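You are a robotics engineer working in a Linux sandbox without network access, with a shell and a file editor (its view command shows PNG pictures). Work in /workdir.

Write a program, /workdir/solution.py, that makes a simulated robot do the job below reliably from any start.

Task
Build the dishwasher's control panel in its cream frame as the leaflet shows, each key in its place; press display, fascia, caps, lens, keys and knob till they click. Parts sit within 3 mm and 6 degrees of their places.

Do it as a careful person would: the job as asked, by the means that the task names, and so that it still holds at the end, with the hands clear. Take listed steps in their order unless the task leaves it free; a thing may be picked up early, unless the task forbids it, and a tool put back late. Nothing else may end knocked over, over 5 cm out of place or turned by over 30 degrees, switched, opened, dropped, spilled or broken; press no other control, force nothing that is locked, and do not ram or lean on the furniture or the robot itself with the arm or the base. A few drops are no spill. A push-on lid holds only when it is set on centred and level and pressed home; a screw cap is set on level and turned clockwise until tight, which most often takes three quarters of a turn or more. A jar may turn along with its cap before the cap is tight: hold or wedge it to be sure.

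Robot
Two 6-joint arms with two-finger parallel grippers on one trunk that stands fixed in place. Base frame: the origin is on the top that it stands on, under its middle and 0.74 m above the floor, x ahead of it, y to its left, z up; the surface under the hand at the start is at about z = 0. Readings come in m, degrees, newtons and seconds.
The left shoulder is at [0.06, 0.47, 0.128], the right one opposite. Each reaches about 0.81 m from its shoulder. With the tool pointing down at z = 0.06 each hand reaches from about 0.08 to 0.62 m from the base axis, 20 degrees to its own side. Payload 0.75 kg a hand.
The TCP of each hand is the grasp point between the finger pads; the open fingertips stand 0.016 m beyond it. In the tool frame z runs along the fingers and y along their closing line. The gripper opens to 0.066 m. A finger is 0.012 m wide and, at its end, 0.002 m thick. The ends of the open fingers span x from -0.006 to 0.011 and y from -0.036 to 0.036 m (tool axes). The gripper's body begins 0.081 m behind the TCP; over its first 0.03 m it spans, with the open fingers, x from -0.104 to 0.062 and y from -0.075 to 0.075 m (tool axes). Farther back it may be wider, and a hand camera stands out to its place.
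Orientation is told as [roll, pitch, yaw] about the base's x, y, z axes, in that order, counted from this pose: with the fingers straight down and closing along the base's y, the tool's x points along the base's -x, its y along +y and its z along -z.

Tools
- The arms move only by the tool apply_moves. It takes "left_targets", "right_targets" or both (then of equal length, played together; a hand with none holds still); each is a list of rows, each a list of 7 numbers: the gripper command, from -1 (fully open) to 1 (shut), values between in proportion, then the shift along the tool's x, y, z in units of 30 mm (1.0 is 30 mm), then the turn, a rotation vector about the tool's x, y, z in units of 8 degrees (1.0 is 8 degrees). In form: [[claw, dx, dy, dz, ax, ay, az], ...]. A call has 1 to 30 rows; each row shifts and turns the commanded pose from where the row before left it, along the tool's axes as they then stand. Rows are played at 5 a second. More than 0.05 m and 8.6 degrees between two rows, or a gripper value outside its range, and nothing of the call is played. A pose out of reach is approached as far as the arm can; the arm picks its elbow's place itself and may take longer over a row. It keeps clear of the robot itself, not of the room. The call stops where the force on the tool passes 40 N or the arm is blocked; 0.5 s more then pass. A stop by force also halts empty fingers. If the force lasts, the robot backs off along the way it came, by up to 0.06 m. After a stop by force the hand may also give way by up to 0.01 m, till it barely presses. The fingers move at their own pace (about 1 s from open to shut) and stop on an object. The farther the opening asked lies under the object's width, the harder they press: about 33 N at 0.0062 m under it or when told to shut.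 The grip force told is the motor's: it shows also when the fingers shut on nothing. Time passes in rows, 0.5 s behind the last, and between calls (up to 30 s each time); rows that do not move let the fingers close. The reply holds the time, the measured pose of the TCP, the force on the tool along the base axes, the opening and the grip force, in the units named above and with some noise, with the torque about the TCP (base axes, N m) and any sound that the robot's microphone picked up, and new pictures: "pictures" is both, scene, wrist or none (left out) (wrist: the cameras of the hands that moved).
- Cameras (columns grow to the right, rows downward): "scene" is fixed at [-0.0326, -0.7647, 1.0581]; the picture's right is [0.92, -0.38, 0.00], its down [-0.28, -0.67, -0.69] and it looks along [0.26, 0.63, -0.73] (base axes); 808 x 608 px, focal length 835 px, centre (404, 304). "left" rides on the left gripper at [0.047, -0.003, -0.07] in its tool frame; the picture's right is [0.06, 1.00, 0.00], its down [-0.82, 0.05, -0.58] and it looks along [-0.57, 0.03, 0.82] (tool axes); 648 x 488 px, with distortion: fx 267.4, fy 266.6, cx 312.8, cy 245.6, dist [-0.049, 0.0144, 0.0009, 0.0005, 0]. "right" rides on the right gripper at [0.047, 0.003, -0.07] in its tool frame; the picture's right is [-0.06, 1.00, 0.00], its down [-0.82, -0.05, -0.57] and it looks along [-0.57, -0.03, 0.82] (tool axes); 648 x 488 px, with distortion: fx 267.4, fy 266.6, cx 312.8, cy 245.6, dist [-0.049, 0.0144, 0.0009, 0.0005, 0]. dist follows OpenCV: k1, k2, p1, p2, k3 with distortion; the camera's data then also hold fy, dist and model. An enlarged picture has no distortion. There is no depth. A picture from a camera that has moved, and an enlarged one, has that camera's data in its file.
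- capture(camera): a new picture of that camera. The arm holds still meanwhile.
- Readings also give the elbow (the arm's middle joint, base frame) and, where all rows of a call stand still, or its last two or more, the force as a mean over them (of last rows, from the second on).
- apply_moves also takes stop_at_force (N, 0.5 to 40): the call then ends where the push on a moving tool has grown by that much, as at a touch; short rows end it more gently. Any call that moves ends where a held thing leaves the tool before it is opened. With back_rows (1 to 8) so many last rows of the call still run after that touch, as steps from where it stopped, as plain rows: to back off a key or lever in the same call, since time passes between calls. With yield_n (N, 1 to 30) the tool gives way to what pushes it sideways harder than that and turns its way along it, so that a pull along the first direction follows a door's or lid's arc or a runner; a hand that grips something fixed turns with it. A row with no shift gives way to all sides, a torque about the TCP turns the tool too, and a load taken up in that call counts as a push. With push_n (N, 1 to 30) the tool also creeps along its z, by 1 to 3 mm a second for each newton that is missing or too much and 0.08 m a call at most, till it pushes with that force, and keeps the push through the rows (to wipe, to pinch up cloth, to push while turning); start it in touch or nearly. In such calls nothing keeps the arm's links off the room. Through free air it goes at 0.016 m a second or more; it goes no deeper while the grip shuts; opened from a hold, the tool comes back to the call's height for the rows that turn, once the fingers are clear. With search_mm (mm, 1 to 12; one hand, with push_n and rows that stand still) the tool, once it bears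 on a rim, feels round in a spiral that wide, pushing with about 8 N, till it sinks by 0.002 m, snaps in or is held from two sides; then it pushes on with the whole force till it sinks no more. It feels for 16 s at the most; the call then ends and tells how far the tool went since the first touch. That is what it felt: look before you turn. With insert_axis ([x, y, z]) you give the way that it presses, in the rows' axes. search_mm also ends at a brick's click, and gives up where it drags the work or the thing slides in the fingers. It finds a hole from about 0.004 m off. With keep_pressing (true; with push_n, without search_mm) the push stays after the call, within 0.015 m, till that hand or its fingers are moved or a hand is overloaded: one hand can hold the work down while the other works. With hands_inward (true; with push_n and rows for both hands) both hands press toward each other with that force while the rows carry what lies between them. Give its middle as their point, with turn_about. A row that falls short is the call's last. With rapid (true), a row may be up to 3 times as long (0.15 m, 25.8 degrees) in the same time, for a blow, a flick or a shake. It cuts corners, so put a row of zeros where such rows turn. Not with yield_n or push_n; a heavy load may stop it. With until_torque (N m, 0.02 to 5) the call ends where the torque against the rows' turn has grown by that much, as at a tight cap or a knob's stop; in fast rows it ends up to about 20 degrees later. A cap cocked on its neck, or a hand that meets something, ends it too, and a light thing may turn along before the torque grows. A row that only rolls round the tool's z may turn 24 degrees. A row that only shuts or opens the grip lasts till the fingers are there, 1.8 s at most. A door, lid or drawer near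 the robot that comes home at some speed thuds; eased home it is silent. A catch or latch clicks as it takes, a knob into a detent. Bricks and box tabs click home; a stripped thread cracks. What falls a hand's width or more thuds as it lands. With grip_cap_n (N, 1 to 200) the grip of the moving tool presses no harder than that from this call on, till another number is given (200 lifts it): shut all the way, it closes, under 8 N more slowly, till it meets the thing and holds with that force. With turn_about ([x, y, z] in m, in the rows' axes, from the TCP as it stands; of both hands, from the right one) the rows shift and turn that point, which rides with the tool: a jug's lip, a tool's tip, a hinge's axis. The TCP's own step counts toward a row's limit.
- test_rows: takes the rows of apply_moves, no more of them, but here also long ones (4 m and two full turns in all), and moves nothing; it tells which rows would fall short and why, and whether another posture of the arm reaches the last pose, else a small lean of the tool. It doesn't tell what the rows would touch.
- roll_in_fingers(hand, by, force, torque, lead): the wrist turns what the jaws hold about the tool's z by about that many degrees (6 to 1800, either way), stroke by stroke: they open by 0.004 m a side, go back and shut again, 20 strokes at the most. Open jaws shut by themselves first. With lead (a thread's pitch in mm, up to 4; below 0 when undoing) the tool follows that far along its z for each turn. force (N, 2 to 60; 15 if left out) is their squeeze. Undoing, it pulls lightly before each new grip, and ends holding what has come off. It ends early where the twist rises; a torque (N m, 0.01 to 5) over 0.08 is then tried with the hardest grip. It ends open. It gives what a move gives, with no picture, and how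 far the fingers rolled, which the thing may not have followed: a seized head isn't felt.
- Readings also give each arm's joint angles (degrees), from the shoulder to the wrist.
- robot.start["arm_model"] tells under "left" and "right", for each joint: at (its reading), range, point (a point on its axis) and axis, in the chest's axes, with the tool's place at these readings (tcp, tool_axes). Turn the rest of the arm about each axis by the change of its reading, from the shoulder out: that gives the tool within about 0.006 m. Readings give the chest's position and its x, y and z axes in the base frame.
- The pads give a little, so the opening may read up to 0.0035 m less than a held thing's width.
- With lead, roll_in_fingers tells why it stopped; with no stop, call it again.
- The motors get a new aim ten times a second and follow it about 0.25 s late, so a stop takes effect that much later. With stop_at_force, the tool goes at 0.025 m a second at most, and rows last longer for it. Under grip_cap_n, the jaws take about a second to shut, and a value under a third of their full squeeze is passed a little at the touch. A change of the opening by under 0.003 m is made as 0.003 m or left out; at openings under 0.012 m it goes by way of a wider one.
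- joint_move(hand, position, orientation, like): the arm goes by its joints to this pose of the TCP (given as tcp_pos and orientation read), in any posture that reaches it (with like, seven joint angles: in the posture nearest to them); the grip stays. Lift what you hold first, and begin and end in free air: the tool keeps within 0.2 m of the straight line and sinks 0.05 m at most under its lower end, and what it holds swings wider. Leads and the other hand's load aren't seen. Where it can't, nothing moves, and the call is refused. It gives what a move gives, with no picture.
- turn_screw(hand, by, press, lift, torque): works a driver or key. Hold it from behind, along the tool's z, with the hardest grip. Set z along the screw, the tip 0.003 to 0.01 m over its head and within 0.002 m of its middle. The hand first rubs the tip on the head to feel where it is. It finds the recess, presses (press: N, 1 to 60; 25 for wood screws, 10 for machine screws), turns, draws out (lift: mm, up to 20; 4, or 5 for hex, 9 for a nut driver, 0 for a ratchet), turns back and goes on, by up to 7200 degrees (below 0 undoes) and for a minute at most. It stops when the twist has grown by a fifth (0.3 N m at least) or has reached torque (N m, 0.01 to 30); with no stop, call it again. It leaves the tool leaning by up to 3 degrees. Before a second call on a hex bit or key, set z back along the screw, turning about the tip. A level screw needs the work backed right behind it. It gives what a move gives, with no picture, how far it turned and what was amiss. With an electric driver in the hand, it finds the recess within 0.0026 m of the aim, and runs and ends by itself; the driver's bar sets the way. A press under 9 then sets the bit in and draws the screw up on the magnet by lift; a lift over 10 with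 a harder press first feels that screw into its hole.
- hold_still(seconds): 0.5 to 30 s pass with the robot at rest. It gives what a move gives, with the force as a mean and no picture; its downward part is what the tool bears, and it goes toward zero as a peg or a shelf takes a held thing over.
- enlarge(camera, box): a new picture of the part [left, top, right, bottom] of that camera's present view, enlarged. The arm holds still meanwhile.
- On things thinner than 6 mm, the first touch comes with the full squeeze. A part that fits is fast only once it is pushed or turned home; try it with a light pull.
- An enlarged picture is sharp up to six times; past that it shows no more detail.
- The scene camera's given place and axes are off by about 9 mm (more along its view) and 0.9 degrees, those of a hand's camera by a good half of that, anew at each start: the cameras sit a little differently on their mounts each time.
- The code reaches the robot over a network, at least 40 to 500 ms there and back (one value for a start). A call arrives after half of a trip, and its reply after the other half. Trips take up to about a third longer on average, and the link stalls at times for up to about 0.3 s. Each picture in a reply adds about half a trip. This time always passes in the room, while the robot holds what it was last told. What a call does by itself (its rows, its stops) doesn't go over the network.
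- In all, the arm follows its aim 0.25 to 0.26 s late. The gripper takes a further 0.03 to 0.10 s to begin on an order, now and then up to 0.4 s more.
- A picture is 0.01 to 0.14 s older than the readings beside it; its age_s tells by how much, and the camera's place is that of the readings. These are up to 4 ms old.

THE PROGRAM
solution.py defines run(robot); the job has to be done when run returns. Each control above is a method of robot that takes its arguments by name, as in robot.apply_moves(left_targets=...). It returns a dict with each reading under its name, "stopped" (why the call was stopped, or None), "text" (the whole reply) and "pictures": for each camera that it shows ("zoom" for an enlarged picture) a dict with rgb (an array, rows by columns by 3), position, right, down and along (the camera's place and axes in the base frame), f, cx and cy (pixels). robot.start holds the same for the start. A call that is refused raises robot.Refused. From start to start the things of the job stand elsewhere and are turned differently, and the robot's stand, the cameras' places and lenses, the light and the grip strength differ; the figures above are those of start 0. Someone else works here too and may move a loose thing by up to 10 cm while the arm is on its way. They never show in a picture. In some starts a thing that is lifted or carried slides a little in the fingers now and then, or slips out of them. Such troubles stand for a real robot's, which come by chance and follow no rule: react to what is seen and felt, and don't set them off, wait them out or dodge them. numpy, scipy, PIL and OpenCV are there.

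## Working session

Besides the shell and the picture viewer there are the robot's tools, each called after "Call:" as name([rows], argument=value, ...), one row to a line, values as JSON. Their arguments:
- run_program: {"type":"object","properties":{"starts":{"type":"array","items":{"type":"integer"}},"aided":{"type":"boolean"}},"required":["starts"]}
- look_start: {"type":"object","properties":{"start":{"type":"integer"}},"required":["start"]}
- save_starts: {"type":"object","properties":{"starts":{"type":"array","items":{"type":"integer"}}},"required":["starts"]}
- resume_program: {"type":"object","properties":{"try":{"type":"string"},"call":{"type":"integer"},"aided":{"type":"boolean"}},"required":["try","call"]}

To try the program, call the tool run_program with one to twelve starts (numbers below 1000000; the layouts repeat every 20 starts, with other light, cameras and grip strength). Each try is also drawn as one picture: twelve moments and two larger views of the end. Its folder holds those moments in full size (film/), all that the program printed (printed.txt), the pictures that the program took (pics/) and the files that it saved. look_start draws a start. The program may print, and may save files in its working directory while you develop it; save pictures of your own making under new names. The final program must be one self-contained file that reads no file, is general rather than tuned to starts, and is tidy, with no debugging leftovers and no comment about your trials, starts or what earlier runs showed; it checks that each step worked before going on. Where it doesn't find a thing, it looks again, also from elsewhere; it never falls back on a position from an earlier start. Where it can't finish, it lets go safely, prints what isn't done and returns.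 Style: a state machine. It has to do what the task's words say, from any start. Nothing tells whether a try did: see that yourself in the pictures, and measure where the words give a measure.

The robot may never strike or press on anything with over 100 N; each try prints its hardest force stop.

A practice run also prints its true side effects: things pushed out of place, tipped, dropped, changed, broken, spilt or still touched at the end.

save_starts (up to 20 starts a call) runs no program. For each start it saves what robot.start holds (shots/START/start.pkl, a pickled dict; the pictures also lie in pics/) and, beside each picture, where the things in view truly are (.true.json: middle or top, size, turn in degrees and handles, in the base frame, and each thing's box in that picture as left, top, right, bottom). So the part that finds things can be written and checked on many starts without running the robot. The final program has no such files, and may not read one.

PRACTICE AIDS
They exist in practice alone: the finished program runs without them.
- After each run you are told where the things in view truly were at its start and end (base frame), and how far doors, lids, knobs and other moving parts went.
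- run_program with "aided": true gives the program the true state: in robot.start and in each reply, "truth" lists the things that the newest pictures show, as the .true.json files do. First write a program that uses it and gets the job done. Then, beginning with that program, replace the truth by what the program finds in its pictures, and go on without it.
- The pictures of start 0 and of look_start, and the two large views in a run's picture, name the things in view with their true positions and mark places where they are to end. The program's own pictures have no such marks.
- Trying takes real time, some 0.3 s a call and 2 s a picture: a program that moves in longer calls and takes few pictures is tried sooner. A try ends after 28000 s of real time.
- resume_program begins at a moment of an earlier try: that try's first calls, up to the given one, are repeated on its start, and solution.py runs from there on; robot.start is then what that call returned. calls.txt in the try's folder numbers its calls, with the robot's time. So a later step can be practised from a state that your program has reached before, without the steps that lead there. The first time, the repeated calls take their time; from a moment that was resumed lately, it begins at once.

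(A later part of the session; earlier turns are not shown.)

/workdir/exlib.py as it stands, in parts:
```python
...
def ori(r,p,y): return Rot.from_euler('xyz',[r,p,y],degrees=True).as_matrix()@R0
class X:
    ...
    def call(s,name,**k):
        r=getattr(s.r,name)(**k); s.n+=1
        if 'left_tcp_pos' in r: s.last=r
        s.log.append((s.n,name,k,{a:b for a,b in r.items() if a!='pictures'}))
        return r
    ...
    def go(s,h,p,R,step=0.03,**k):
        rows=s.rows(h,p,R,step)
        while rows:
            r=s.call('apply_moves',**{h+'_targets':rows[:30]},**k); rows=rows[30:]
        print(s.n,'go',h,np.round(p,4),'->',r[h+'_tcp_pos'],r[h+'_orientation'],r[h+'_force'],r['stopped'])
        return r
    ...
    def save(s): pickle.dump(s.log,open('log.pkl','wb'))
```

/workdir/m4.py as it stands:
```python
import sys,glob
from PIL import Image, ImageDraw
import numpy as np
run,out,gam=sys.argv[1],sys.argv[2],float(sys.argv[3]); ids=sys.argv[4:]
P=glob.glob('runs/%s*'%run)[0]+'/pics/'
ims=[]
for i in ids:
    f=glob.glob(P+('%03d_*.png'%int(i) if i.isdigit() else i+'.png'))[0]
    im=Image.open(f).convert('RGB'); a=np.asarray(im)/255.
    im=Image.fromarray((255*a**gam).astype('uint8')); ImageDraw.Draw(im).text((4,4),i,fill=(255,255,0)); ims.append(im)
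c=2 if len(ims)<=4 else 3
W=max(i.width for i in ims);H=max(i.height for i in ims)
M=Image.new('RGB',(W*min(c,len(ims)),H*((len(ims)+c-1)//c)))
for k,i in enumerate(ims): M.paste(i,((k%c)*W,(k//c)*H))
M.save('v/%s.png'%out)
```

```bash
cd /workdir; python3 m4.py 004 b 0.7 22 23 24 25 31 32;  python3 m4.py 004 c 0.6 36 37 41 44 45 48
```

```text
(no output)
```

View /workdir/v/b.png

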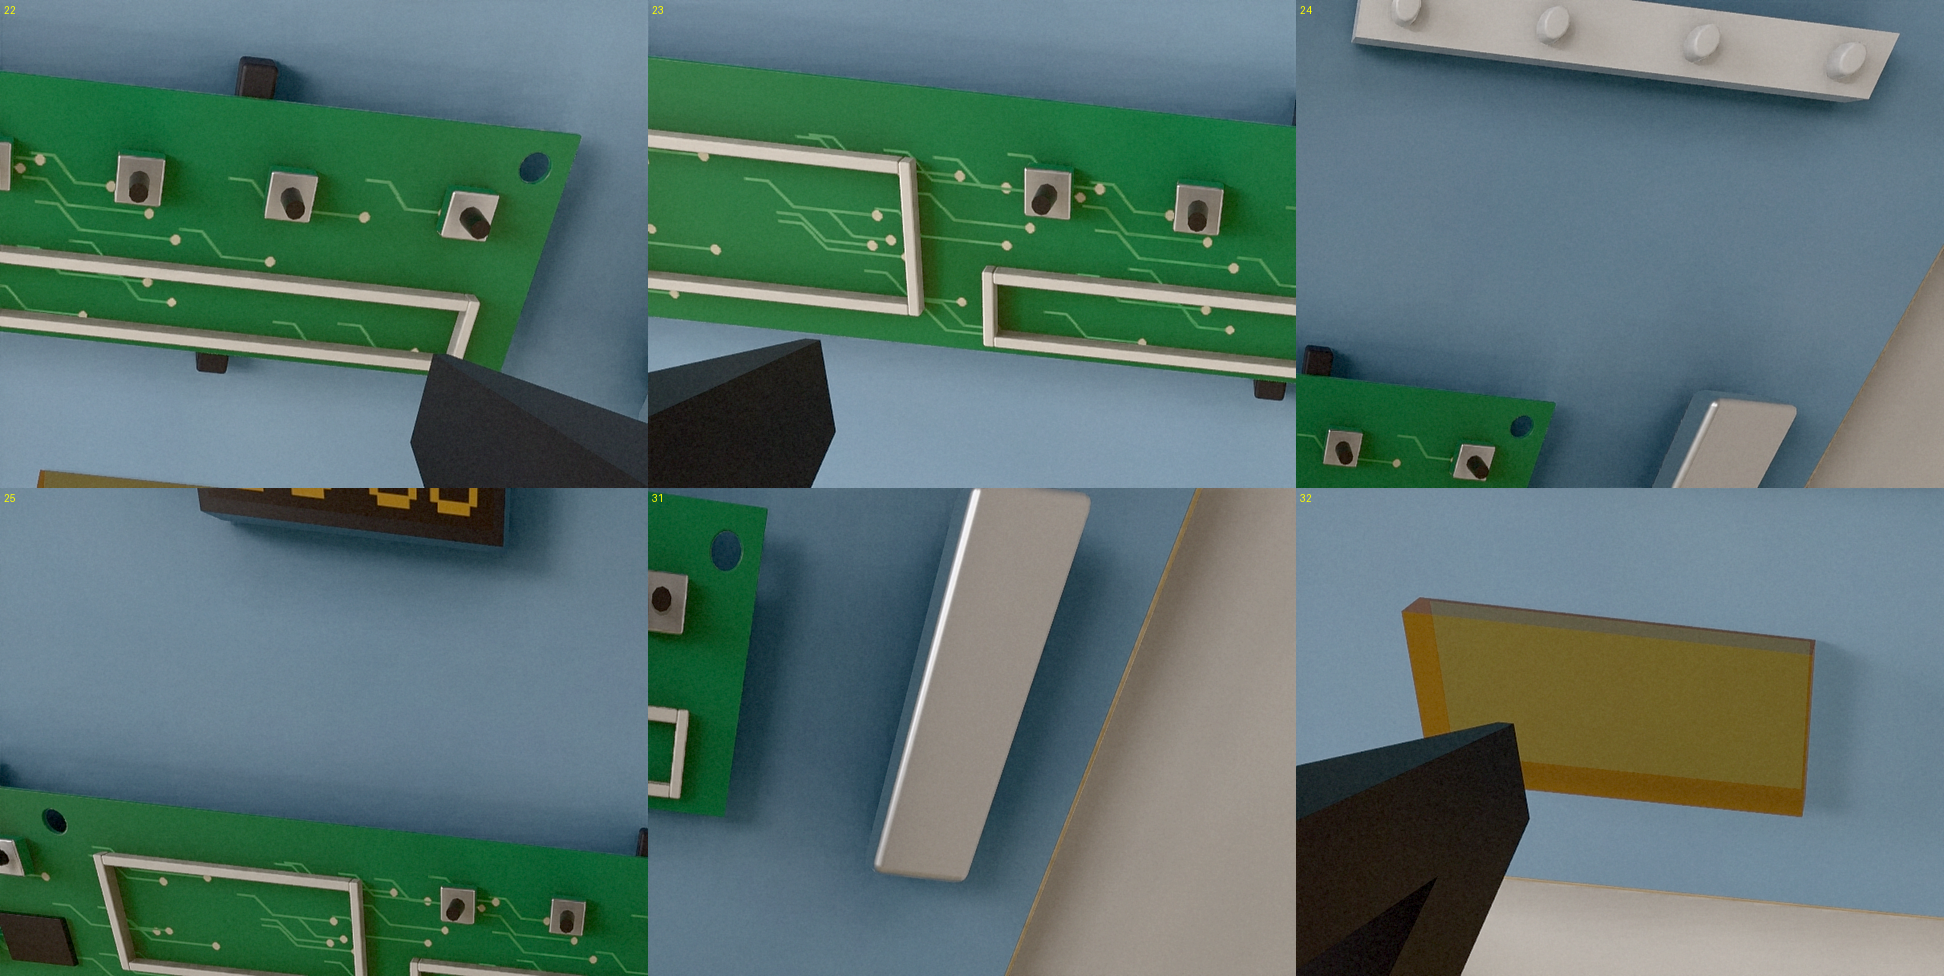

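View /workdir/v/c.png

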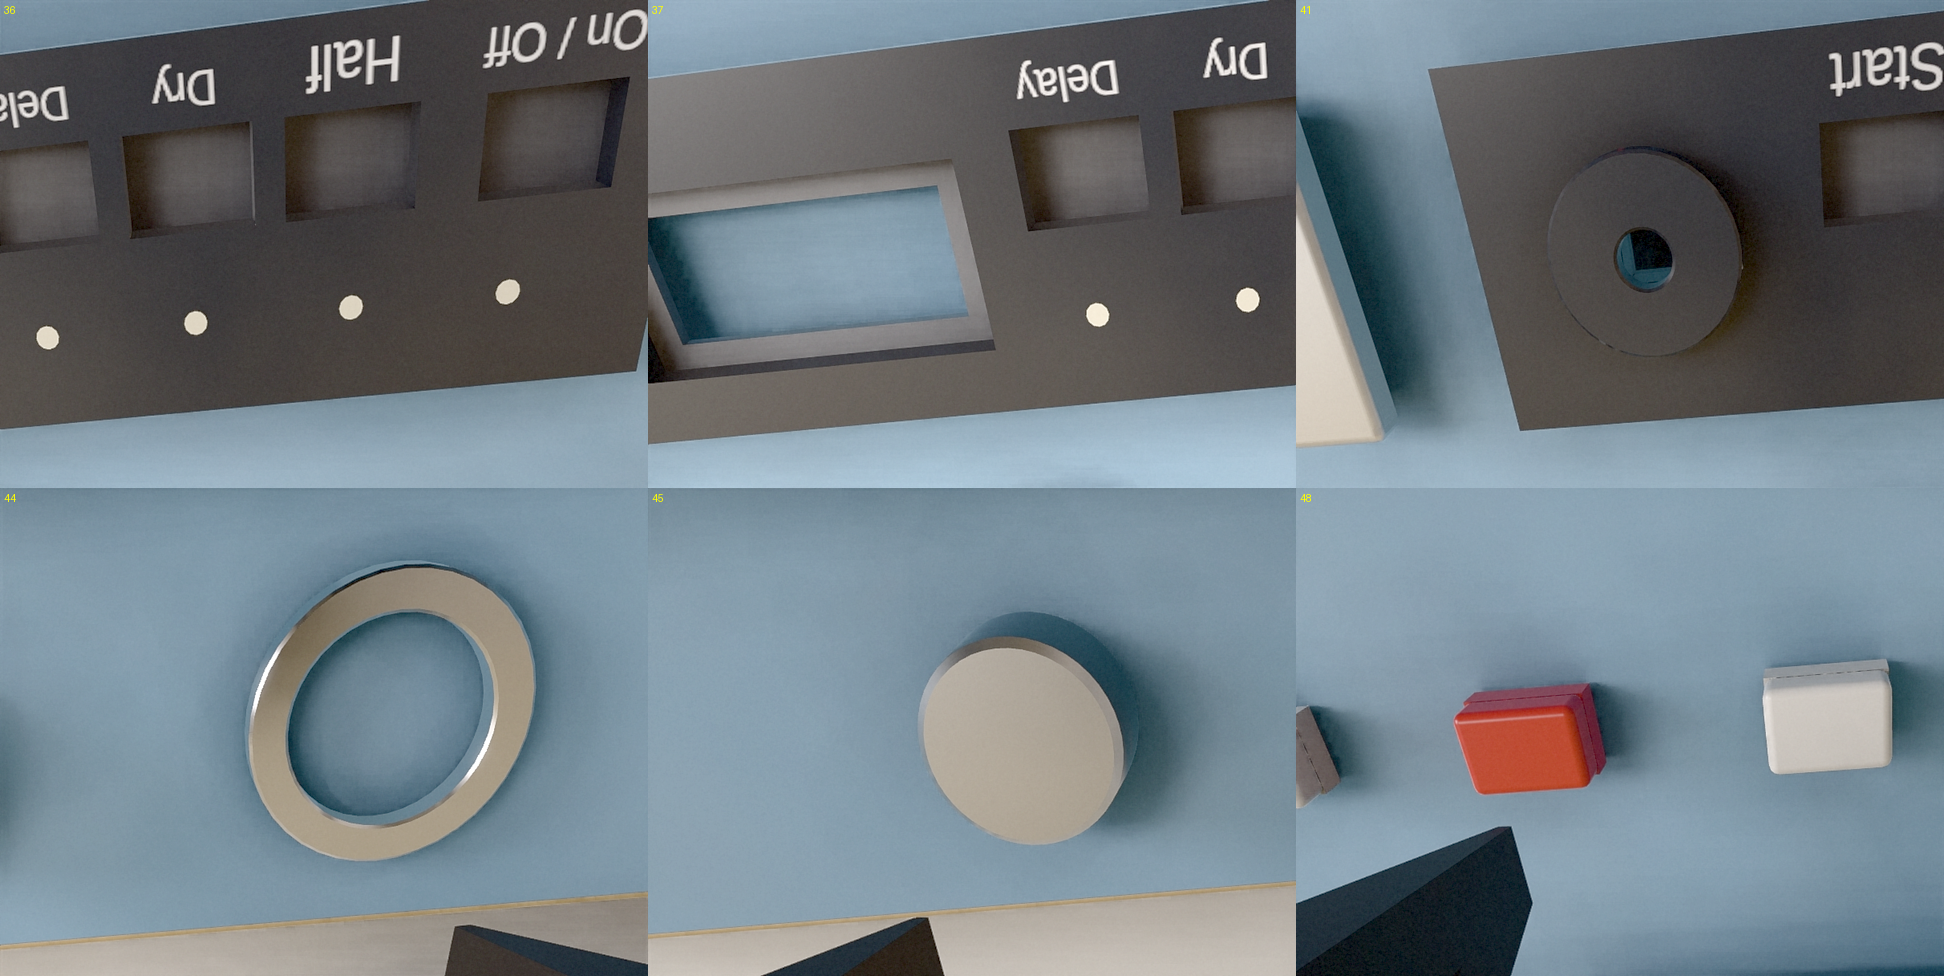

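```bash
cd /workdir; cat > ex2.py <<'E'
def run(robot):
    x=X(robot)
    x.go('right',[0.32,-0.35,0.23],ori(0,0,0))
    x.go('left',[0.28,0.10,0.10],ori(0,0,0))
    def mv(rows,**k):
        r=x.call('apply_moves',left_targets=rows,**k)
        print(x.n,np.round(np.sum(rows,0)[1:4]*30,2),np.round(np.sum(rows,0)[4:]*8,2),r['clock'],r['left_tcp_pos'],r['left_orientation'],r['left_force'],r['left_joint angles'],r['stopped'])
    Z=[-1,0,0,0,0,0,0]
    for i in range(3): mv([Z])
    mv([Z]*10)
    for ax in (1,2,3):
        for sg,n in ((1,10),(-1,14),(1,4)):
            for i in range(n):
                row=list(Z); row[ax]=sg*1.5/30; mv([row])
    for ax in (4,6):
        for sg,n in ((1,6),(-1,8)):
            for i in range(n):
                row=list(Z); row[ax]=sg*0.5/8; mv([row])
    x.save()
E
cat exlib.py ex2.py > solution.py
```

```text
(no output)
```

Call:
run_program(starts=[0])

```text
start 0: the program ran to its end; ended at 112 s after 118 calls; force stops 0; side effects: none; picture: runs/005_start0/film.png
truly, at the start (base frame, m): circuit board middle [0.408, 0.305, 0.05], turned -90.0 degrees; light guide middle [0.323, 0.43, 0.028], turned -90.0 degrees; dial ring middle [0.485, -0.115, 0.025], turned -90.0 degrees; display module middle [0.323, 0.32, 0.028], turned -90.0 degrees; panel fascia middle [0.408, -0.135, 0.032], turned -90.0 degrees; end cap middle [0.408, 0.48, 0.031], turned -90.0 degrees; end cap middle [0.408, -0.31, 0.031], turned -90.0 degrees; display lens middle [0.481, 0.385, 0.027], turned -90.0 degrees; power key middle [0.323, -0.27, 0.029], turned -90.0 degrees; option key middle [0.323, -0.12, 0.029], turned -90.0 degrees; option key middle [0.323, -0.22, 0.029], turned -90.0 degrees; option key middle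 [0.323, -0.32, 0.029], turned -90.0 degrees; start key middle [0.323, -0.17, 0.029], turned -90.0 degrees; programme knob middle [0.485, -0.205, 0.031], turned -90.0 degrees; panel frame middle [0.278, 0.085, 0.033], turned -90.0 degrees; panel kit board middle [0.363, 0.085, 0.016], turned -90.0 degrees
truly, at the end (base frame, m): circuit board middle [0.408, 0.305, 0.05], turned -90.0 degrees; light guide middle [0.323, 0.43, 0.028], turned -90.0 degrees; display module middle [0.323, 0.32, 0.028], turned -90.0 degrees; panel fascia middle [0.408, -0.135, 0.032], turned -90.0 degrees; end cap middle [0.408, 0.48, 0.031], turned -90.0 degrees; end cap middle [0.408, -0.31, 0.031], turned -90.0 degrees; display lens middle [0.481, 0.385, 0.027], turned -90.0 degrees; power key middle [0.323, -0.27, 0.029], turned -90.0 degrees; option key middle [0.323, -0.12, 0.029], turned -90.0 degrees; option key middle [0.323, -0.22, 0.029], turned -90.0 degrees; option key middle [0.323, -0.32, 0.029], turned -90.0 degrees; start key middle [0.323, -0.17, 0.029], turned -90.0 degrees; programme knob middle [0.485, -0.205, 0.031], turned -90.0 degrees; panel frame middle [0.278, 0.085, 0.033], turned -90.0 degrees; panel kit board middle [0.363, 0.085, 0.016], turned -90.0 degrees; panel leaflet middle [0.643, 0.096, 0.133], turned -88.0 degrees
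, 4.2, -1.0] [59.1, 16.8, 0.0, 92.3, 0.2, 70.4, 59.0] None
102 [0. 0. 0.] [-0.5  0.   0. ] 97.5 [0.2801, 0.1011, 0.1017] [0.0, -0.1, 0.0] [-3.4, 4.7, -0.2] [59.2, 17.1, 0.0, 91.6, 0.0, 71.3, 59.2] None
103 [0. 0. 0.] [-0.5  0.   0. ] 98.3 [0.2802, 0.101, 0.1017] [0.0, -0.1, 0.0] [-2.0, 4.1, -0.3] [59.2, 17.1, 0.0, 91.5, -0.1, 71.3, 59.2] None
104 [0. 0. 0.] [-0.5  0.   0. ] 99.3 [0.2806, 0.1015, 0.1017] [0.5, 0.0, 0.1] [-2.9, 5.3, -0.7] [59.2, 17.4, 0.0, 91.1, -0.3, 72.0, 59.3] None
105 [0. 0. 0.] [0.  0.  0.5] 100.2 [0.2797, 0.1013, 0.1018] [0.9, -0.4, -0.4] [-2.5, 5.2, 0.3] [59.5, 17.4, 0.0, 91.1, -0.8, 72.1, 59.3] None
106 [0. 0. 0.] [0.  0.  0.5] 101.1 [0.2799, 0.1009, 0.1019] [1.1, -0.3, -0.8] [-3.3, 4.7, -0.3] [59.6, 17.6, 0.0, 90.7, -0.8, 72.4, 59.0] None
107 [0. 0. 0.] [0.  0.  0.5] 102.0 [0.2801, 0.1009, 0.102] [1.1, -0.4, -1.0] [-2.7, 3.0, -0.2] [59.6, 17.6, 0.0, 90.7, -0.9, 72.5, 58.9] None
108 [0. 0. 0.] [0.  0.  0.5] 102.9 [0.2797, 0.1006, 0.102] [1.0, -0.3, -1.7] [-1.5, 2.9, -0.1] [59.6, 17.6, 0.0, 90.7, -0.8, 72.5, 58.0] None
109 [0. 0. 0.] [0.  0.  0.5] 104.1 [0.2798, 0.1004, 0.1018] [1.0, -0.1, -2.5] [-1.3, 1.9, 0.1] [59.6, 17.6, 0.0, 90.7, -0.6, 72.5, 57.2] None
110 [0. 0. 0.] [0.  0.  0.5] 105.0 [0.2804, 0.1009, 0.102] [1.0, -0.2, -2.9] [-0.2, 1.7, 0.4] [59.5, 17.7, 0.0, 90.7, -0.8, 72.4, 56.8] None
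111 [0. 0. 0.] [ 0.   0.  -0.5] 105.9 [0.2799, 0.1005, 0.102] [1.1, -0.3, -2.3] [-0.5, 0.7, -0.3] [59.6, 17.7, 0.0, 90.7, -0.9, 72.4, 57.5] None
112 [0. 0. 0.] [ 0.   0.  -0.5] 106.8 [0.2798, 0.1002, 0.1019] [1.0, -0.2, -2.2] [-1.2, 3.5, 0.0] [59.6, 17.7, 0.0, 90.6, -0.7, 72.4, 57.5] None
113 [0. 0. 0.] [ 0.   0.  -0.5] 107.7 [0.2802, 0.1004, 0.1019] [0.9, -0.2, -1.7] [0.1, -0.1, 0.4] [59.5, 17.7, 0.0, 90.6, -0.6, 72.4, 57.9] None
114 [0. 0. 0.] [ 0.   0.  -0.5] 108.6 [0.2804, 0.1008, 0.1018] [1.0, -0.3, -1.3] [-1.4, 1.9, -0.4] [59.5, 17.7, 0.0, 90.6, -0.7, 72.4, 58.4] None
115 [0. 0. 0.] [ 0.   0.  -0.5] 109.5 [0.2807, 0.1009, 0.1018] [1.0, -0.4, -0.8] [-0.9, -0.6, 1.1] [59.5, 17.7, 0.0, 90.6, -0.9, 72.4, 59.0] None
116 [0. 0. 0.] [ 0.   0.  -0.5] 110.4 [0.2801, 0.1006, 0.1018] [0.9, -0.2, -0.2] [0.0, 0.1, 0.1] [59.5, 17.7, 0.0, 90.6, -0.6, 72.4, 59.5] None
117 [0. 0. 0.] [ 0.   0.  -0.5] 111.4 [0.2805, 0.1008, 0.1017] [1.0, -0.3, 0.5] [-0.3, 0.0, 2.0] [59.5, 17.7, 0.0, 90.6, -0.8, 72.4, 60.2] None
118 [0. 0. 0.] [ 0.   0.  -0.5] 112.2 [0.2802, 0.1013, 0.1017] [1.2, -0.2, 0.8] [-2.7, 3.5, -0.7] [59.5, 17.7, 0.0, 90.6, -0.8, 72.6, 60.5] None
```

```bash
cd /workdir; cat runs/005*/printed.txt | tr -d ',' | sed 's/None//; s/  */ /g' | cut -c1-150
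```

```text
1 go right [ 0.32 -0.35 0.23] -> [0.3215 -0.3483 0.2287] [0.1 0.3 -0.2] [5.0 2.9 1.3] 
2 go left [0.28 0.1 0.1 ] -> [0.2809 0.0994 0.1052] [-0.3 -0.3 -0.1] [0.9 0.1 2.3] 
3 [0 0 0] [0 0 0] 4.9 [0.281 0.0995 0.1033] [-0.4 -0.4 -0.1] [1.2 -2.4 1.9] [59.2 17.0 0.0 91.4 -0.1 71.1 59.2] 
4 [0 0 0] [0 0 0] 5.8 [0.2809 0.0996 0.1031] [-0.4 -0.4 -0.1] [0.9 -1.3 2.2] [59.3 17.0 0.0 91.4 -0.1 71.1 59.2] 
5 [0 0 0] [0 0 0] 6.7 [0.2809 0.0997 0.1029] [-0.3 -0.4 -0.1] [0.1 -0.7 0.6] [59.3 17.0 0.0 91.4 -0.1 71.1 59.2] 
6 [0 0 0] [0 0 0] 9.5 [0.2807 0.0999 0.1025] [-0.3 -0.4 -0.1] [0.3 -1.1 0.6] [59.3 17.0 0.0 91.5 -0.1 71.1 59.2] 
7 [1.5 0. 0. ] [0. 0. 0.] 10.4 [0.2805 0.0999 0.1024] [-0.3 -0.4 0.0] [1.4 -0.3 1.4] [59.3 17.0 0.0 91.5 -0.1 71.1 59.3] 
8 [1.5 0. 0. ] [0. 0. 0.] 11.3 [0.2783 0.1 0.1011] [-0.1 -0.3 0.0] [2.2 -3.5 1.3] [59.5 17.0 0.0 91.7 -0.1 71.1 59.5] 
9 [1.5 0. 0. ] [0. 0. 0.] 12.2 [0.2773 0.0998 0.1006] [0.0 -0.2 0.0] [2.3 -2.4 0.6] [59.7 17.0 0.0 91.8 -0.1 71.0 59.6] 
10 [1.5 0. 0. ] [0. 0. 0.] 13.1 [0.2763 0.0994 0.1001] [0.0 -0.2 0.0] [2.7 -3.4 0.4] [59.8 17.0 0.0 92.0 -0.1 70.9 59.8] 
11 [1.5 0. 0. ] [0. 0. 0.] 14.0 [0.2739 0.0994 0.0993] [0.1 -0.1 -0.1] [2.5 -3.2 0.8] [60.1 17.0 0.0 92.1 -0.1 70.9 60.0] 
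12 [1.5 0. 0. ] [0. 0. 0.] 15.0 [0.2729 0.0997 0.0979] [0.2 -0.1 0.0] [2.5 -4.3 0.1] [60.2 17.0 0.0 92.4 -0.2 70.7 60.2] 
13 [1.5 0. 0. ] [0. 0. 0.] 15.9 [0.2716 0.1 0.097] [0.4 0.0 0.0] [2.7 -5.8 0.6] [60.3 17.0 0.0 92.6 -0.2 70.7 60.3] 
14 [1.5 0. 0. ] [0. 0. 0.] 16.9 [0.2697 0.1 0.0965] [0.5 0.0 0.0] [3.1 -6.7 0.5] [60.5 17.0 0.0 92.8 -0.2 70.7 60.5] 
15 [1.5 0. 0. ] [0. 0. 0.] 17.8 [0.2679 0.0996 0.0958] [0.5 0.1 0.0] [3.4 -5.6 -0.6] [60.7 17.0 0.0 93.0 -0.2 70.6 60.7] 
16 [1.5 0. 0. ] [0. 0. 0.] 18.7 [0.2669 0.1003 0.0946] [0.7 0.1 0.0] [3.3 -6.5 -0.9] [60.9 16.9 0.0 93.2 -0.2 70.5 60.8] 
17 [-1.5 0. 0. ] [0. 0. 0.] 19.7 [0.2669 0.1003 0.0947] [0.7 0.1 0.0] [3.4 -5.0 -0.3] [60.9 16.9 0.0 93.2 -0.2 70.5 60.8] 
18 [-1.5 0. 0. ] [0. 0. 0.] 20.6 [0.267 0.1004 0.0948] [0.6 0.1 -0.1] [1.2 -2.5 -2.3] [60.8 16.9 0.0 93.2 -0.2 70.5 60.8] 
19 [-1.5 0. 0. ] [0. 0. 0.] 21.5 [0.2677 0.1009 0.0951] [0.6 0.1 -0.1] [-0.4 -0.9 -2.2] [60.7 16.9 0.0 93.2 -0.2 70.5 60.7] 
20 [-1.5 0. 0. ] [0. 0. 0.] 22.4 [0.2692 0.1015 0.0954] [0.6 0.1 -0.1] [-1.4 1.6 -1.9] [60.5 16.9 0.0 93.2 -0.2 70.5 60.5] 
21 [-1.5 0. 0. ] [0. 0. 0.] 23.3 [0.2706 0.1011 0.096] [0.4 0.0 -0.1] [-1.8 1.3 -2.0] [60.4 16.9 0.0 93.0 -0.2 70.5 60.3] 
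22 [-1.5 0. 0. ] [0. 0. 0.] 24.2 [0.2725 0.1012 0.0968] [0.3 -0.1 -0.1] [-1.1 3.4 -1.2] [60.2 16.8 0.0 92.9 -0.2 70.5 60.1] 
23 [-1.5 0. 0. ] [0. 0. 0.] 25.1 [0.2742 0.1015 0.0978] [0.2 -0.1 0.0] [-2.9 2.5 -1.1] [59.9 16.9 0.0 92.7 -0.2 70.6 59.9] 
24 [-1.5 0. 0. ] [0. 0. 0.] 26.1 [0.2748 0.1006 0.0995] [0.1 -0.2 -0.1] [-1.9 3.7 -1.1] [59.9 16.9 0.0 92.4 -0.2 70.7 59.8] 
25 [-1.5 0. 0. ] [0. 0. 0.] 26.9 [0.2771 0.1005 0.1005] [-0.1 -0.3 0.0] [-2.9 3.6 -0.5] [59.6 16.9 0.0 92.1 -0.2 70.7 59.6] 
26 [-1.5 0. 0. ] [0. 0. 0.] 27.8 [0.2783 0.1003 0.1012] [-0.2 -0.4 -0.1] [-3.5 4.8 -1.0] [59.5 16.9 0.0 92.0 -0.2 70.8 59.5] 
27 [-1.5 0. 0. ] [0. 0. 0.] 28.7 [0.2797 0.1002 0.1021] [-0.2 -0.4 -0.1] [-3.0 4.0 -1.0] [59.4 17.0 0.0 91.6 -0.2 71.0 59.3] 
28 [-1.5 0. 0. ] [0. 0. 0.] 29.7 [0.2816 0.1006 0.1018] [-0.2 -0.4 0.0] [-2.4 4.9 -1.1] [59.2 17.1 0.0 91.5 -0.2 71.0 59.1] 
29 [-1.5 0. 0. ] [0. 0. 0.] 30.6 [0.2826 0.1002 0.1018] [-0.2 -0.4 -0.1] [-3.1 5.8 -1.3] [59.0 17.2 0.0 91.3 -0.2 71.1 59.0] 
30 [-1.5 0. 0. ] [0. 0. 0.] 31.4 [0.2847 0.1 0.1017] [-0.3 -0.4 -0.1] [-3.1 5.3 -0.8] [58.8 17.5 0.0 90.9 -0.2 71.2 58.7] 
31 [1.5 0. 0. ] [0. 0. 0.] 32.4 [0.2849 0.1 0.1017] [-0.3 -0.4 -0.1] [-0.5 0.7 0.4] [58.8 17.5 0.0 90.9 -0.2 71.2 58.7] 
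32 [1.5 0. 0. ] [0. 0. 0.] 33.3 [0.2849 0.1001 0.1016] [-0.2 -0.4 -0.1] [0.8 -0.5 1.1] [58.8 17.5 0.0 90.9 -0.2 71.2 58.7] 
33 [1.5 0. 0. ] [0. 0. 0.] 34.2 [0.2837 0.0991 0.1015] [-0.2 -0.4 -0.1] [1.6 -1.4 1.4] [59.0 17.5 0.0 90.9 -0.2 71.2 58.9] 
34 [1.5 0. 0. ] [0. 0. 0.] 35.3 [0.2814 0.0999 0.0994] [0.0 -0.2 0.0] [1.2 -1.6 0.3] [59.2 17.5 0.0 91.3 -0.2 71.1 59.2] 
35 [0. 1.5 0. ] [0. 0. 0.] 36.2 [0.2811 0.1001 0.0991] [0.1 -0.2 0.0] [2.0 -3.4 1.1] [59.2 17.5 0.0 91.4 -0.2 71.1 59.2] 
36 [0. 1.5 0. ] [0. 0. 0.] 37.1 [0.2802 0.1019 0.0971] [0.3 -0.1 0.0] [2.6 -5.2 0.2] [59.2 17.5 0.0 91.9 -0.2 70.9 59.2] 
37 [0. 1.5 0. ] [0. 0. 0.] 38.1 [0.2797 0.103 0.0958] [0.5 0.0 0.0] [2.9 -5.0 -0.6] [59.2 17.5 0.0 92.1 -0.2 70.9 59.2] 
38 [0. 1.5 0. ] [0. 0. 0.] 39.0 [0.2797 0.1043 0.0949] [0.7 0.1 -0.1] [3.9 -6.7 0.2] [59.1 17.4 0.0 92.4 -0.2 70.8 59.1] 
39 [0. 1.5 0. ] [0. 0. 0.] 39.9 [0.2795 0.106 0.0947] [0.7 0.2 -0.1] [4.1 -6.1 -0.2] [59.0 17.2 0.0 92.8 -0.2 70.7 58.9] 
40 [0. 1.5 0. ] [0. 0. 0.] 40.9 [0.2795 0.1081 0.0945] [0.7 0.1 -0.1] [3.4 -6.4 -0.5] [58.9 16.9 0.0 93.3 -0.2 70.5 58.8] 
41 [0. 1.5 0. ] [0. 0. 0.] 41.7 [0.2798 0.1096 0.0946] [0.6 0.1 -0.1] [3.3 -5.6 -0.3] [58.7 16.6 0.0 93.7 -0.2 70.3 58.7] 
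42 [0. 1.5 0. ] [0. 0. 0.] 42.7 [0.2794 0.1104 0.0949] [0.6 0.1 -0.1] [2.5 -6.2 -0.7] [58.7 16.5 0.0 93.8 -0.2 70.3 58.6] 
43 [0. 1.5 0. ] [0. 0. 0.] 43.6 [0.2793 0.1127 0.0946] [0.6 0.1 -0.1] [3.7 -6.1 -0.4] [58.6 16.1 0.0 94.4 -0.2 70.1 58.5] 
44 [0. 1.5 0. ] [0. 0. 0.] 44.5 [0.2796 0.1141 0.0951] [0.6 0.1 -0.1] [3.0 -5.8 -0.5] [58.4 15.9 0.0 94.8 -0.2 70.0 58.3] 
45 [ 0. -1.5 0. ] [0. 0. 0.] 45.5 [0.2796 0.1141 0.0952] [0.6 0.1 -0.1] [1.9 -3.0 -2.4] [58.4 15.8 0.0 94.8 -0.2 70.0 58.3] 
46 [ 0. -1.5 0. ] [0. 0. 0.] 46.4 [0.2797 0.1139 0.0955] [0.5 0.1 -0.1] [-1.0 0.8 -3.2] [58.4 15.8 0.0 94.7 -0.2 70.0 58.3] 
47 [ 0. -1.5 0. ] [0. 0. 0.] 47.3 [0.2803 0.1125 0.097] [0.3 -0.1 -0.1] [-1.0 2.8 -2.0] [58.5 15.8 0.0 94.4 -0.2 70.0 58.4] 
48 [ 0. -1.5 0. ] [0. 0. 0.] 48.2 [0.2811 0.1104 0.0994] [0.0 -0.3 -0.1] [-2.2 3.5 -1.4] [58.5 15.8 0.0 93.9 -0.2 70.1 58.5] 
49 [ 0. -1.5 0. ] [0. 0. 0.] 49.0 [0.2811 0.1098 0.1004] [-0.1 -0.3 -0.1] [-2.7 4.5 -2.3] [58.6 15.8 0.0 93.7 -0.2 70.2 58.5] 
50 [ 0. -1.5 0. ] [0. 0. 0.] 50.1 [0.2811 0.1077 0.1017] [-0.3 -0.4 0.0] [-3.1 4.8 -1.1] [58.7 15.9 0.0 93.3 -0.2 70.3 58.7] 
51 [ 0. -1.5 0. ] [0. 0. 0.] 50.9 [0.2812 0.1064 0.1016] [-0.1 -0.3 -0.1] [-2.5 5.0 -0.7] [58.8 16.3 0.0 92.7 -0.2 70.8 58.7] 
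52 [ 0. -1.5 0. ] [0. 0. 0.] 51.8 [0.2813 0.1047 0.1016] [-0.1 -0.3 -0.1] [-2.9 4.5 -1.5] [58.9 16.5 0.0 92.4 -0.2 70.9 58.8] 
53 [ 0. -1.5 0. ] [0. 0. 0.] 52.7 [0.2814 0.1032 0.1018] [-0.1 -0.3 -0.1] [-4.1 5.2 -0.6] [59.0 16.8 0.0 91.9 -0.2 71.1 58.9] 
54 [ 0. -1.5 0. ] [0. 0. 0.] 53.6 [0.2816 0.1024 0.1018] [-0.1 -0.3 -0.1] [-2.0 4.0 -0.4] [59.0 17.0 0.0 91.7 -0.2 71.1 59.0] 
55 [ 0. -1.5 0. ] [0. 0. 0.] 54.5 [0.2814 0.1004 0.1018] [-0.1 -0.3 -0.1] [-3.2 4.8 -1.5] [59.2 17.2 0.0 91.3 -0.2 71.2 59.1] 
56 [ 0. -1.5 0. ] [0. 0. 0.] 55.4 [0.2807 0.0985 0.1016] [-0.1 -0.3 -0.1] [-3.1 4.9 -0.9] [59.4 17.5 0.0 91.0 -0.2 71.3 59.3] 
57 [ 0. -1.5 0. ] [0. 0. 0.] 56.3 [0.2814 0.0973 0.1016] [-0.1 -0.3 0.0] [-2.3 5.1 -1.3] [59.4 17.7 0.0 90.7 -0.2 71.4 59.4] 
58 [ 0. -1.5 0. ] [0. 0. 0.] 57.2 [0.2809 0.0952 0.1021] [-0.1 -0.3 0.0] [-2.3 5.0 -1.7] [59.6 18.0 0.0 90.2 -0.2 71.6 59.5] 
59 [0. 1.5 0. ] [0. 0. 0.] 58.1 [0.2809 0.095 0.1021] [-0.1 -0.3 -0.1] [-1.2 2.9 -1.1] [59.6 18.0 0.0 90.2 -0.2 71.6 59.5] 
60 [0. 1.5 0. ] [0. 0. 0.] 59.0 [0.2808 0.0952 0.1019] [-0.1 -0.3 -0.1] [1.2 -2.6 0.5] [59.6 18.0 0.0 90.2 -0.2 71.6 59.5] 
61 [0. 1.5 0. ] [0. 0. 0.] 60.0 [0.2803 0.0966 0.1003] [0.1 -0.2 -0.1] [1.3 -3.9 1.1] [59.5 18.0 0.0 90.5 -0.2 71.6 59.5] 
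62 [0. 1.5 0. ] [0. 0. 0.] 60.9 [0.2798 0.0982 0.0983] [0.4 0.0 -0.1] [2.3 -4.2 0.5] [59.5 18.0 0.0 90.9 -0.2 71.5 59.4] 
63 [0. 0. 1.5] [0. 0. 0.] 61.9 [0.2797 0.0986 0.0971] [0.4 0.0 -0.1] [2.1 -3.8 1.1] [59.5 17.9 0.0 91.2 -0.2 71.2 59.4] 
64 [0. 0. 1.5] [0. 0. 0.] 62.8 [0.2797 0.099 0.0961] [0.3 0.0 -0.1] [1.7 -4.0 0.4] [59.5 17.9 0.0 91.4 -0.2 71.0 59.4] 
65 [0. 0. 1.5] [0. 0. 0.] 63.7 [0.2805 0.0993 0.0957] [0.2 -0.1 -0.1] [2.1 -2.9 1.3] [59.3 17.9 0.0 91.5 -0.2 70.7 59.3] 
66 [0. 0. 1.5] [0. 0. 0.] 64.6 [0.2808 0.0989 0.0953] [0.0 -0.2 -0.1] [1.9 -2.4 2.0] [59.3 17.9 0.0 91.6 -0.2 70.4 59.3] 
67 [0. 0. 1.5] [0. 0. 0.] 65.5 [0.281 0.0984 0.095] [-0.1 -0.3 -0.1] [0.7 -3.3 1.9] [59.3 17.9 0.0 91.7 -0.2 70.2 59.3] 
68 [0. 0. 1.5] [0. 0. 0.] 66.4 [0.2809 0.0987 0.0938] [-0.1 -0.3 -0.1] [0.0 -1.7 1.5] [59.3 17.9 0.0 91.9 -0.2 70.0 59.3] 
69 [0. 0. 1.5] [0. 0. 0.] 67.3 [0.2808 0.0984 0.0932] [-0.2 -0.3 -0.1] [0.4 -1.6 1.8] [59.3 17.9 0.0 92.0 -0.2 69.7 59.3] 
70 [0. 0. 1.5] [0. 0. 0.] 68.2 [0.2808 0.0988 0.0921] [-0.3 -0.4 -0.1] [0.6 -2.3 2.0] [59.3 17.9 0.0 92.2 -0.2 69.5 59.3] 
71 [0. 0. 1.5] [0. 0. 0.] 69.1 [0.2808 0.0988 0.091] [-0.3 -0.4 0.0] [1.1 -1.6 1.1] [59.3 17.9 0.0 92.4 -0.2 69.2 59.3] 
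72 [0. 0. 1.5] [0. 0. 0.] 70.1 [0.2806 0.0987 0.0902] [-0.4 -0.4 0.0] [0.1 0.2 1.7] [59.3 17.9 0.0 92.6 -0.2 69.0 59.3] 
73 [ 0. 0. -1.5] [0. 0. 0.] 71.0 [0.2805 0.0988 0.09] [-0.4 -0.4 0.0] [0.8 -0.4 0.6] [59.3 17.9 0.0 92.6 -0.2 69.0 59.3] 
74 [ 0. 0. -1.5] [0. 0. 0.] 72.0 [0.2804 0.0994 0.0899] [-0.2 -0.3 -0.1] [-0.8 1.0 -0.3] [59.3 18.0 0.0 92.6 -0.2 69.1 59.3] 
75 [ 0. 0. -1.5] [0. 0. 0.] 72.9 [0.2801 0.0999 0.0899] [-0.1 -0.2 -0.1] [-1.8 2.0 -0.2] [59.3 18.0 0.0 92.6 -0.2 69.3 59.3] 
76 [ 0. 0. -1.5] [0. 0. 0.] 73.8 [0.2795 0.1006 0.09] [0.2 -0.1 -0.1] [-0.7 2.1 -1.2] [59.3 18.0 0.0 92.6 -0.1 69.6 59.3] 
77 [ 0. 0. -1.5] [0. 0. 0.] 74.8 [0.2793 0.1009 0.0901] [0.3 0.0 -0.1] [-1.0 2.0 -2.4] [59.3 18.0 0.0 92.6 -0.1 69.7 59.3] 
78 [ 0. 0. -1.5] [0. 0. 0.] 75.7 [0.2791 0.1011 0.0915] [0.4 0.1 -0.1] [-0.9 2.2 -2.0] [59.3 18.0 0.0 92.3 -0.1 70.1 59.3] 
79 [ 0. 0. -1.5] [0. 0. 0.] 76.6 [0.2798 0.1008 0.0924] [0.4 0.0 -0.1] [-0.8 2.7 -1.9] [59.3 18.0 0.0 92.1 -0.1 70.3 59.3] 
80 [ 0. 0. -1.5] [0. 0. 0.] 77.7 [0.2795 0.1009 0.0932] [0.5 0.1 -0.1] [-0.4 1.1 -1.1] [59.3 18.0 0.0 91.9 -0.1 70.6 59.3] 
81 [ 0. 0. -1.5] [0. 0. 0.] 78.6 [0.2794 0.1009 0.0939] [0.6 0.2 -0.1] [-1.1 1.1 -3.1] [59.3 18.0 0.0 91.8 -0.1 70.9 59.3] 
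82 [ 0. 0. -1.5] [0. 0. 0.] 79.5 [0.2793 0.1011 0.0942] [0.7 0.2 -0.1] [-1.2 0.6 -2.0] [59.3 17.9 0.0 91.7 -0.1 71.0 59.3] 
83 [ 0. 0. -1.5] [0. 0. 0.] 80.4 [0.2791 0.1013 0.0952] [0.8 0.3 -0.1] [0.0 0.7 -2.6] [59.3 17.9 0.0 91.6 -0.1 71.4 59.3] 
84 [ 0. 0. -1.5] [0. 0. 0.] 81.3 [0.2795 0.101 0.0966] [0.8 0.3 -0.1] [-0.4 0.3 -3.6] [59.3 17.9 0.0 91.3 -0.1 71.6 59.3] 
85 [ 0. 0. -1.5] [0. 0. 0.] 82.2 [0.2793 0.1012 0.0971] [0.9 0.3 -0.1] [0.1 -0.6 -2.9] [59.3 17.9 0.0 91.3 -0.1 71.8 59.3] 
86 [ 0. 0. -1.5] [0. 0. 0.] 83.1 [0.2792 0.1016 0.0979] [1.1 0.4 0.0] [-0.1 -1.1 -3.4] [59.3 17.9 0.0 91.1 -0.1 72.2 59.3] 
87 [0. 0. 1.5] [0. 0. 0.] 84.0 [0.2792 0.1015 0.0983] [1.0 0.4 0.0] [1.2 -2.2 -1.4] [59.3 17.9 0.0 91.1 -0.1 72.2 59.3] 
88 [0. 0. 1.5] [0. 0. 0.] 84.9 [0.2798 0.1007 0.0984] [0.7 0.2 0.0] [2.5 -3.2 -0.2] [59.3 17.8 0.0 91.1 -0.1 71.9 59.3] 
89 [0. 0. 1.5] [0. 0. 0.] 85.8 [0.2801 0.1003 0.0985] [0.6 0.2 0.0] [1.8 -3.6 0.2] [59.3 17.8 0.0 91.1 -0.1 71.7 59.3] 
90 [0. 0. 1.5] [0. 0. 0.] 86.6 [0.2804 0.0992 0.0986] [0.3 0.0 0.0] [1.0 -1.9 1.4] [59.3 17.8 0.0 91.1 -0.1 71.5 59.3] 
91 [0. 0. 0.] [0.5 0. 0. ] 87.5 [0.2801 0.099 0.0956] [0.0 0.0 -0.1] [3.2 -5.9 -1.4] [59.3 17.8 0.0 91.7 0.1 70.5 59.1] 
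92 [0. 0. 0.] [0.5 0. 0. ] 88.4 [0.2797 0.099 0.0947] [-0.2 0.1 -0.1] [2.9 -6.1 -0.3] [59.3 17.8 0.0 91.9 0.3 70.2 59.0] 
93 [0. 0. 0.] [0.5 0. 0. ] 89.3 [0.2808 0.0993 0.0944] [-0.6 0.2 -0.2] [3.7 -5.8 -0.4] [59.0 17.7 0.0 92.1 0.6 69.8 58.6] 
94 [0. 0. 0.] [0.5 0. 0. ] 90.2 [0.2806 0.0992 0.0942] [-0.9 0.3 -0.2] [4.0 -6.4 -0.2] [58.9 17.6 0.0 92.4 0.8 69.5 58.4] 
95 [0. 0. 0.] [0.5 0. 0. ] 91.1 [0.2799 0.0995 0.0946] [-1.8 0.1 -0.3] [3.8 -6.1 -0.4] [58.8 16.9 0.0 93.3 1.1 68.4 58.1] 
96 [0. 0. 0.] [0.5 0. 0. ] 92.0 [0.28 0.0993 0.0942] [-2.1 0.1 -0.1] [3.4 -6.8 -0.7] [58.7 16.8 0.0 93.5 1.3 68.0 58.1] 
97 [0. 0. 0.] [-0.5 0. 0. ] 92.9 [0.28 0.0994 0.0943] [-2.1 0.1 -0.1] [1.4 -2.4 -1.5] [58.7 16.8 0.0 93.5 1.3 68.0 58.1] 
98 [0. 0. 0.] [-0.5 0. 0. ] 93.8 [0.2795 0.1011 0.0959] [-1.5 0.3 -0.2] [-2.1 2.0 -2.0] [58.7 16.8 0.0 93.3 1.2 68.8 58.1] 
99 [0. 0. 0.] [-0.5 0. 0. ] 94.7 [0.2807 0.1021 0.0963] [-1.2 0.1 -0.2] [-1.0 1.3 -1.7] [58.7 16.8 0.0 93.1 0.8 69.1 58.3] 
100 [0. 0. 0.] [-0.5 0. 0. ] 95.6 [0.2809 0.102 0.0985] [-1.0 0.1 -0.1] [-1.1 3.2 -2.1] [58.7 16.8 0.0 92.7 0.7 69.7 58.4] 
101 [0. 0. 0.] [-0.5 0. 0. ] 96.5 [0.28 0.1015 0.1006] [-0.6 -0.2 0.0] [-3.5 4.2 -1.0] [59.1 16.8 0.0 92.3 0.2 70.4 59.0] 
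102 [0. 0. 0.] [-0.5 0. 0. ] 97.5 [0.2801 0.1011 0.1017] [0.0 -0.1 0.0] [-3.4 4.7 -0.2] [59.2 17.1 0.0 91.6 0.0 71.3 59.2] 
103 [0. 0. 0.] [-0.5 0. 0. ] 98.3 [0.2802 0.101 0.1017] [0.0 -0.1 0.0] [-2.0 4.1 -0.3] [59.2 17.1 0.0 91.5 -0.1 71.3 59.2] 
104 [0. 0. 0.] [-0.5 0. 0. ] 99.3 [0.2806 0.1015 0.1017] [0.5 0.0 0.1] [-2.9 5.3 -0.7] [59.2 17.4 0.0 91.1 -0.3 72.0 59.3] 
105 [0. 0. 0.] [0. 0. 0.5] 100.2 [0.2797 0.1013 0.1018] [0.9 -0.4 -0.4] [-2.5 5.2 0.3] [59.5 17.4 0.0 91.1 -0.8 72.1 59.3] 
106 [0. 0. 0.] [0. 0. 0.5] 101.1 [0.2799 0.1009 0.1019] [1.1 -0.3 -0.8] [-3.3 4.7 -0.3] [59.6 17.6 0.0 90.7 -0.8 72.4 59.0] 
107 [0. 0. 0.] [0. 0. 0.5] 102.0 [0.2801 0.1009 0.102] [1.1 -0.4 -1.0] [-2.7 3.0 -0.2] [59.6 17.6 0.0 90.7 -0.9 72.5 58.9] 
108 [0. 0. 0.] [0. 0. 0.5] 102.9 [0.2797 0.1006 0.102] [1.0 -0.3 -1.7] [-1.5 2.9 -0.1] [59.6 17.6 0.0 90.7 -0.8 72.5 58.0] 
109 [0. 0. 0.] [0. 0. 0.5] 104.1 [0.2798 0.1004 0.1018] [1.0 -0.1 -2.5] [-1.3 1.9 0.1] [59.6 17.6 0.0 90.7 -0.6 72.5 57.2] 
110 [0. 0. 0.] [0. 0. 0.5] 105.0 [0.2804 0.1009 0.102] [1.0 -0.2 -2.9] [-0.2 1.7 0.4] [59.5 17.7 0.0 90.7 -0.8 72.4 56.8] 
111 [0. 0. 0.] [ 0. 0. -0.5] 105.9 [0.2799 0.1005 0.102] [1.1 -0.3 -2.3] [-0.5 0.7 -0.3] [59.6 17.7 0.0 90.7 -0.9 72.4 57.5] 
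112 [0. 0. 0.] [ 0. 0. -0.5] 106.8 [0.2798 0.1002 0.1019] [1.0 -0.2 -2.2] [-1.2 3.5 0.0] [59.6 17.7 0.0 90.6 -0.7 72.4 57.5] 
113 [0. 0. 0.] [ 0. 0. -0.5] 107.7 [0.2802 0.1004 0.1019] [0.9 -0.2 -1.7] [0.1 -0.1 0.4] [59.5 17.7 0.0 90.6 -0.6 72.4 57.9] 
114 [0. 0. 0.] [ 0. 0. -0.5] 108.6 [0.2804 0.1008 0.1018] [1.0 -0.3 -1.3] [-1.4 1.9 -0.4] [59.5 17.7 0.0 90.6 -0.7 72.4 58.4] 
115 [0. 0. 0.] [ 0. 0. -0.5] 109.5 [0.2807 0.1009 0.1018] [1.0 -0.4 -0.8] [-0.9 -0.6 1.1] [59.5 17.7 0.0 90.6 -0.9 72.4 59.0] 
116 [0. 0. 0.] [ 0. 0. -0.5] 110.4 [0.2801 0.1006 0.1018] [0.9 -0.2 -0.2] [0.0 0.1 0.1] [59.5 17.7 0.0 90.6 -0.6 72.4 59.5] 
117 [0. 0. 0.] [ 0. 0. -0.5] 111.4 [0.2805 0.1008 0.1017] [1.0 -0.3 0.5] [-0.3 0.0 2.0] [59.5 17.7 0.0 90.6 -0.8 72.4 60.2] 
118 [0. 0. 0.] [ 0. 0. -0.5] 112.2 [0.2802 0.1013 0.1017] [1.2 -0.2 0.8] [-2.7 3.5 -0.7] [59.5 17.7 0.0 90.6 -0.8 72.6 60.5] 
```

```bash
cd /workdir; cat > kin.py <<'E'
import numpy as np
from scipy.spatial.transform import Rotation as Rot
R0=np.diag([-1.,1,-1])
def ori(r,p,y): return Rot.from_euler('xyz',[r,p,y],degrees=True).as_matrix()@R0
def T(R,p):
    M=np.eye(4);M[:3,:3]=R;M[:3,3]=p;return M
class Kin:
    def __init__(s,start,h):
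        m=start['arm_model'][h]; idx=[0,1,3,4,5,6]
        c=np.array([0,0,0.128])
        s.at=np.radians(np.array(m['at'])[idx]); s.pt=np.array(m['point'])[idx]+c; s.ax=np.array(m['axis'])[idx]
        s.ax/=np.linalg.norm(s.ax,axis=1)[:,None]
        s.T0=T(Rot.from_matrix(np.array(m['tool_axes']).T).as_matrix(),np.array(m['tcp'])+c)
    def fk(s,q,jac=False):
        M=np.eye(4);A=[];P=[]
        for i in range(6):
            A.append(M[:3,:3]@s.ax[i]);P.append(M[:3,:3]@s.pt[i]+M[:3,3])
            R=Rot.from_rotvec(s.ax[i]*(q[i]-s.at[i])).as_matrix()
            M=M@T(R,s.pt[i]-R@s.pt[i])
        M=M@s.T0
        if not jac: return M
        A=np.array(A);P=np.array(P)
        return M,np.vstack([np.cross(A,M[:3,3]-P).T,A.T])
    def ik(s,M,q):
        q=np.array(q,float)
        for i in range(30):
            F,J=s.fk(q,True)
            e=np.r_[M[:3,3]-F[:3,3],Rot.from_matrix(M[:3,:3]@F[:3,:3].T).as_rotvec()]
            q+=np.linalg.solve(J,e)
            if np.abs(e).max()<1e-8: break
        return q
E
cat > an2.py <<'E'
import pickle,sys
from kin import *
import matplotlib; matplotlib.use('Agg'); import matplotlib.pyplot as plt
E
python3 -c "import matplotlib; print(matplotlib.__version__)"; pip list 2>/dev/null; which gcc cc g++
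```

```text
Traceback (most recent call last):
  File "<string>", line 1, in <module>
    import matplotlib; print(matplotlib.__version__)
    ^^^^^^^^^^^^^^^^^
ModuleNotFoundError: No module named 'matplotlib'
which: no gcc in (/usr/local/sbin:/usr/local/bin:/usr/sbin:/usr/bin:/sbin:/bin)
which: no cc in (/usr/local/sbin:/usr/local/bin:/usr/sbin:/usr/bin:/sbin:/bin)
which: no g++ in (/usr/local/sbin:/usr/local/bin:/usr/sbin:/usr/bin:/sbin:/bin)
```

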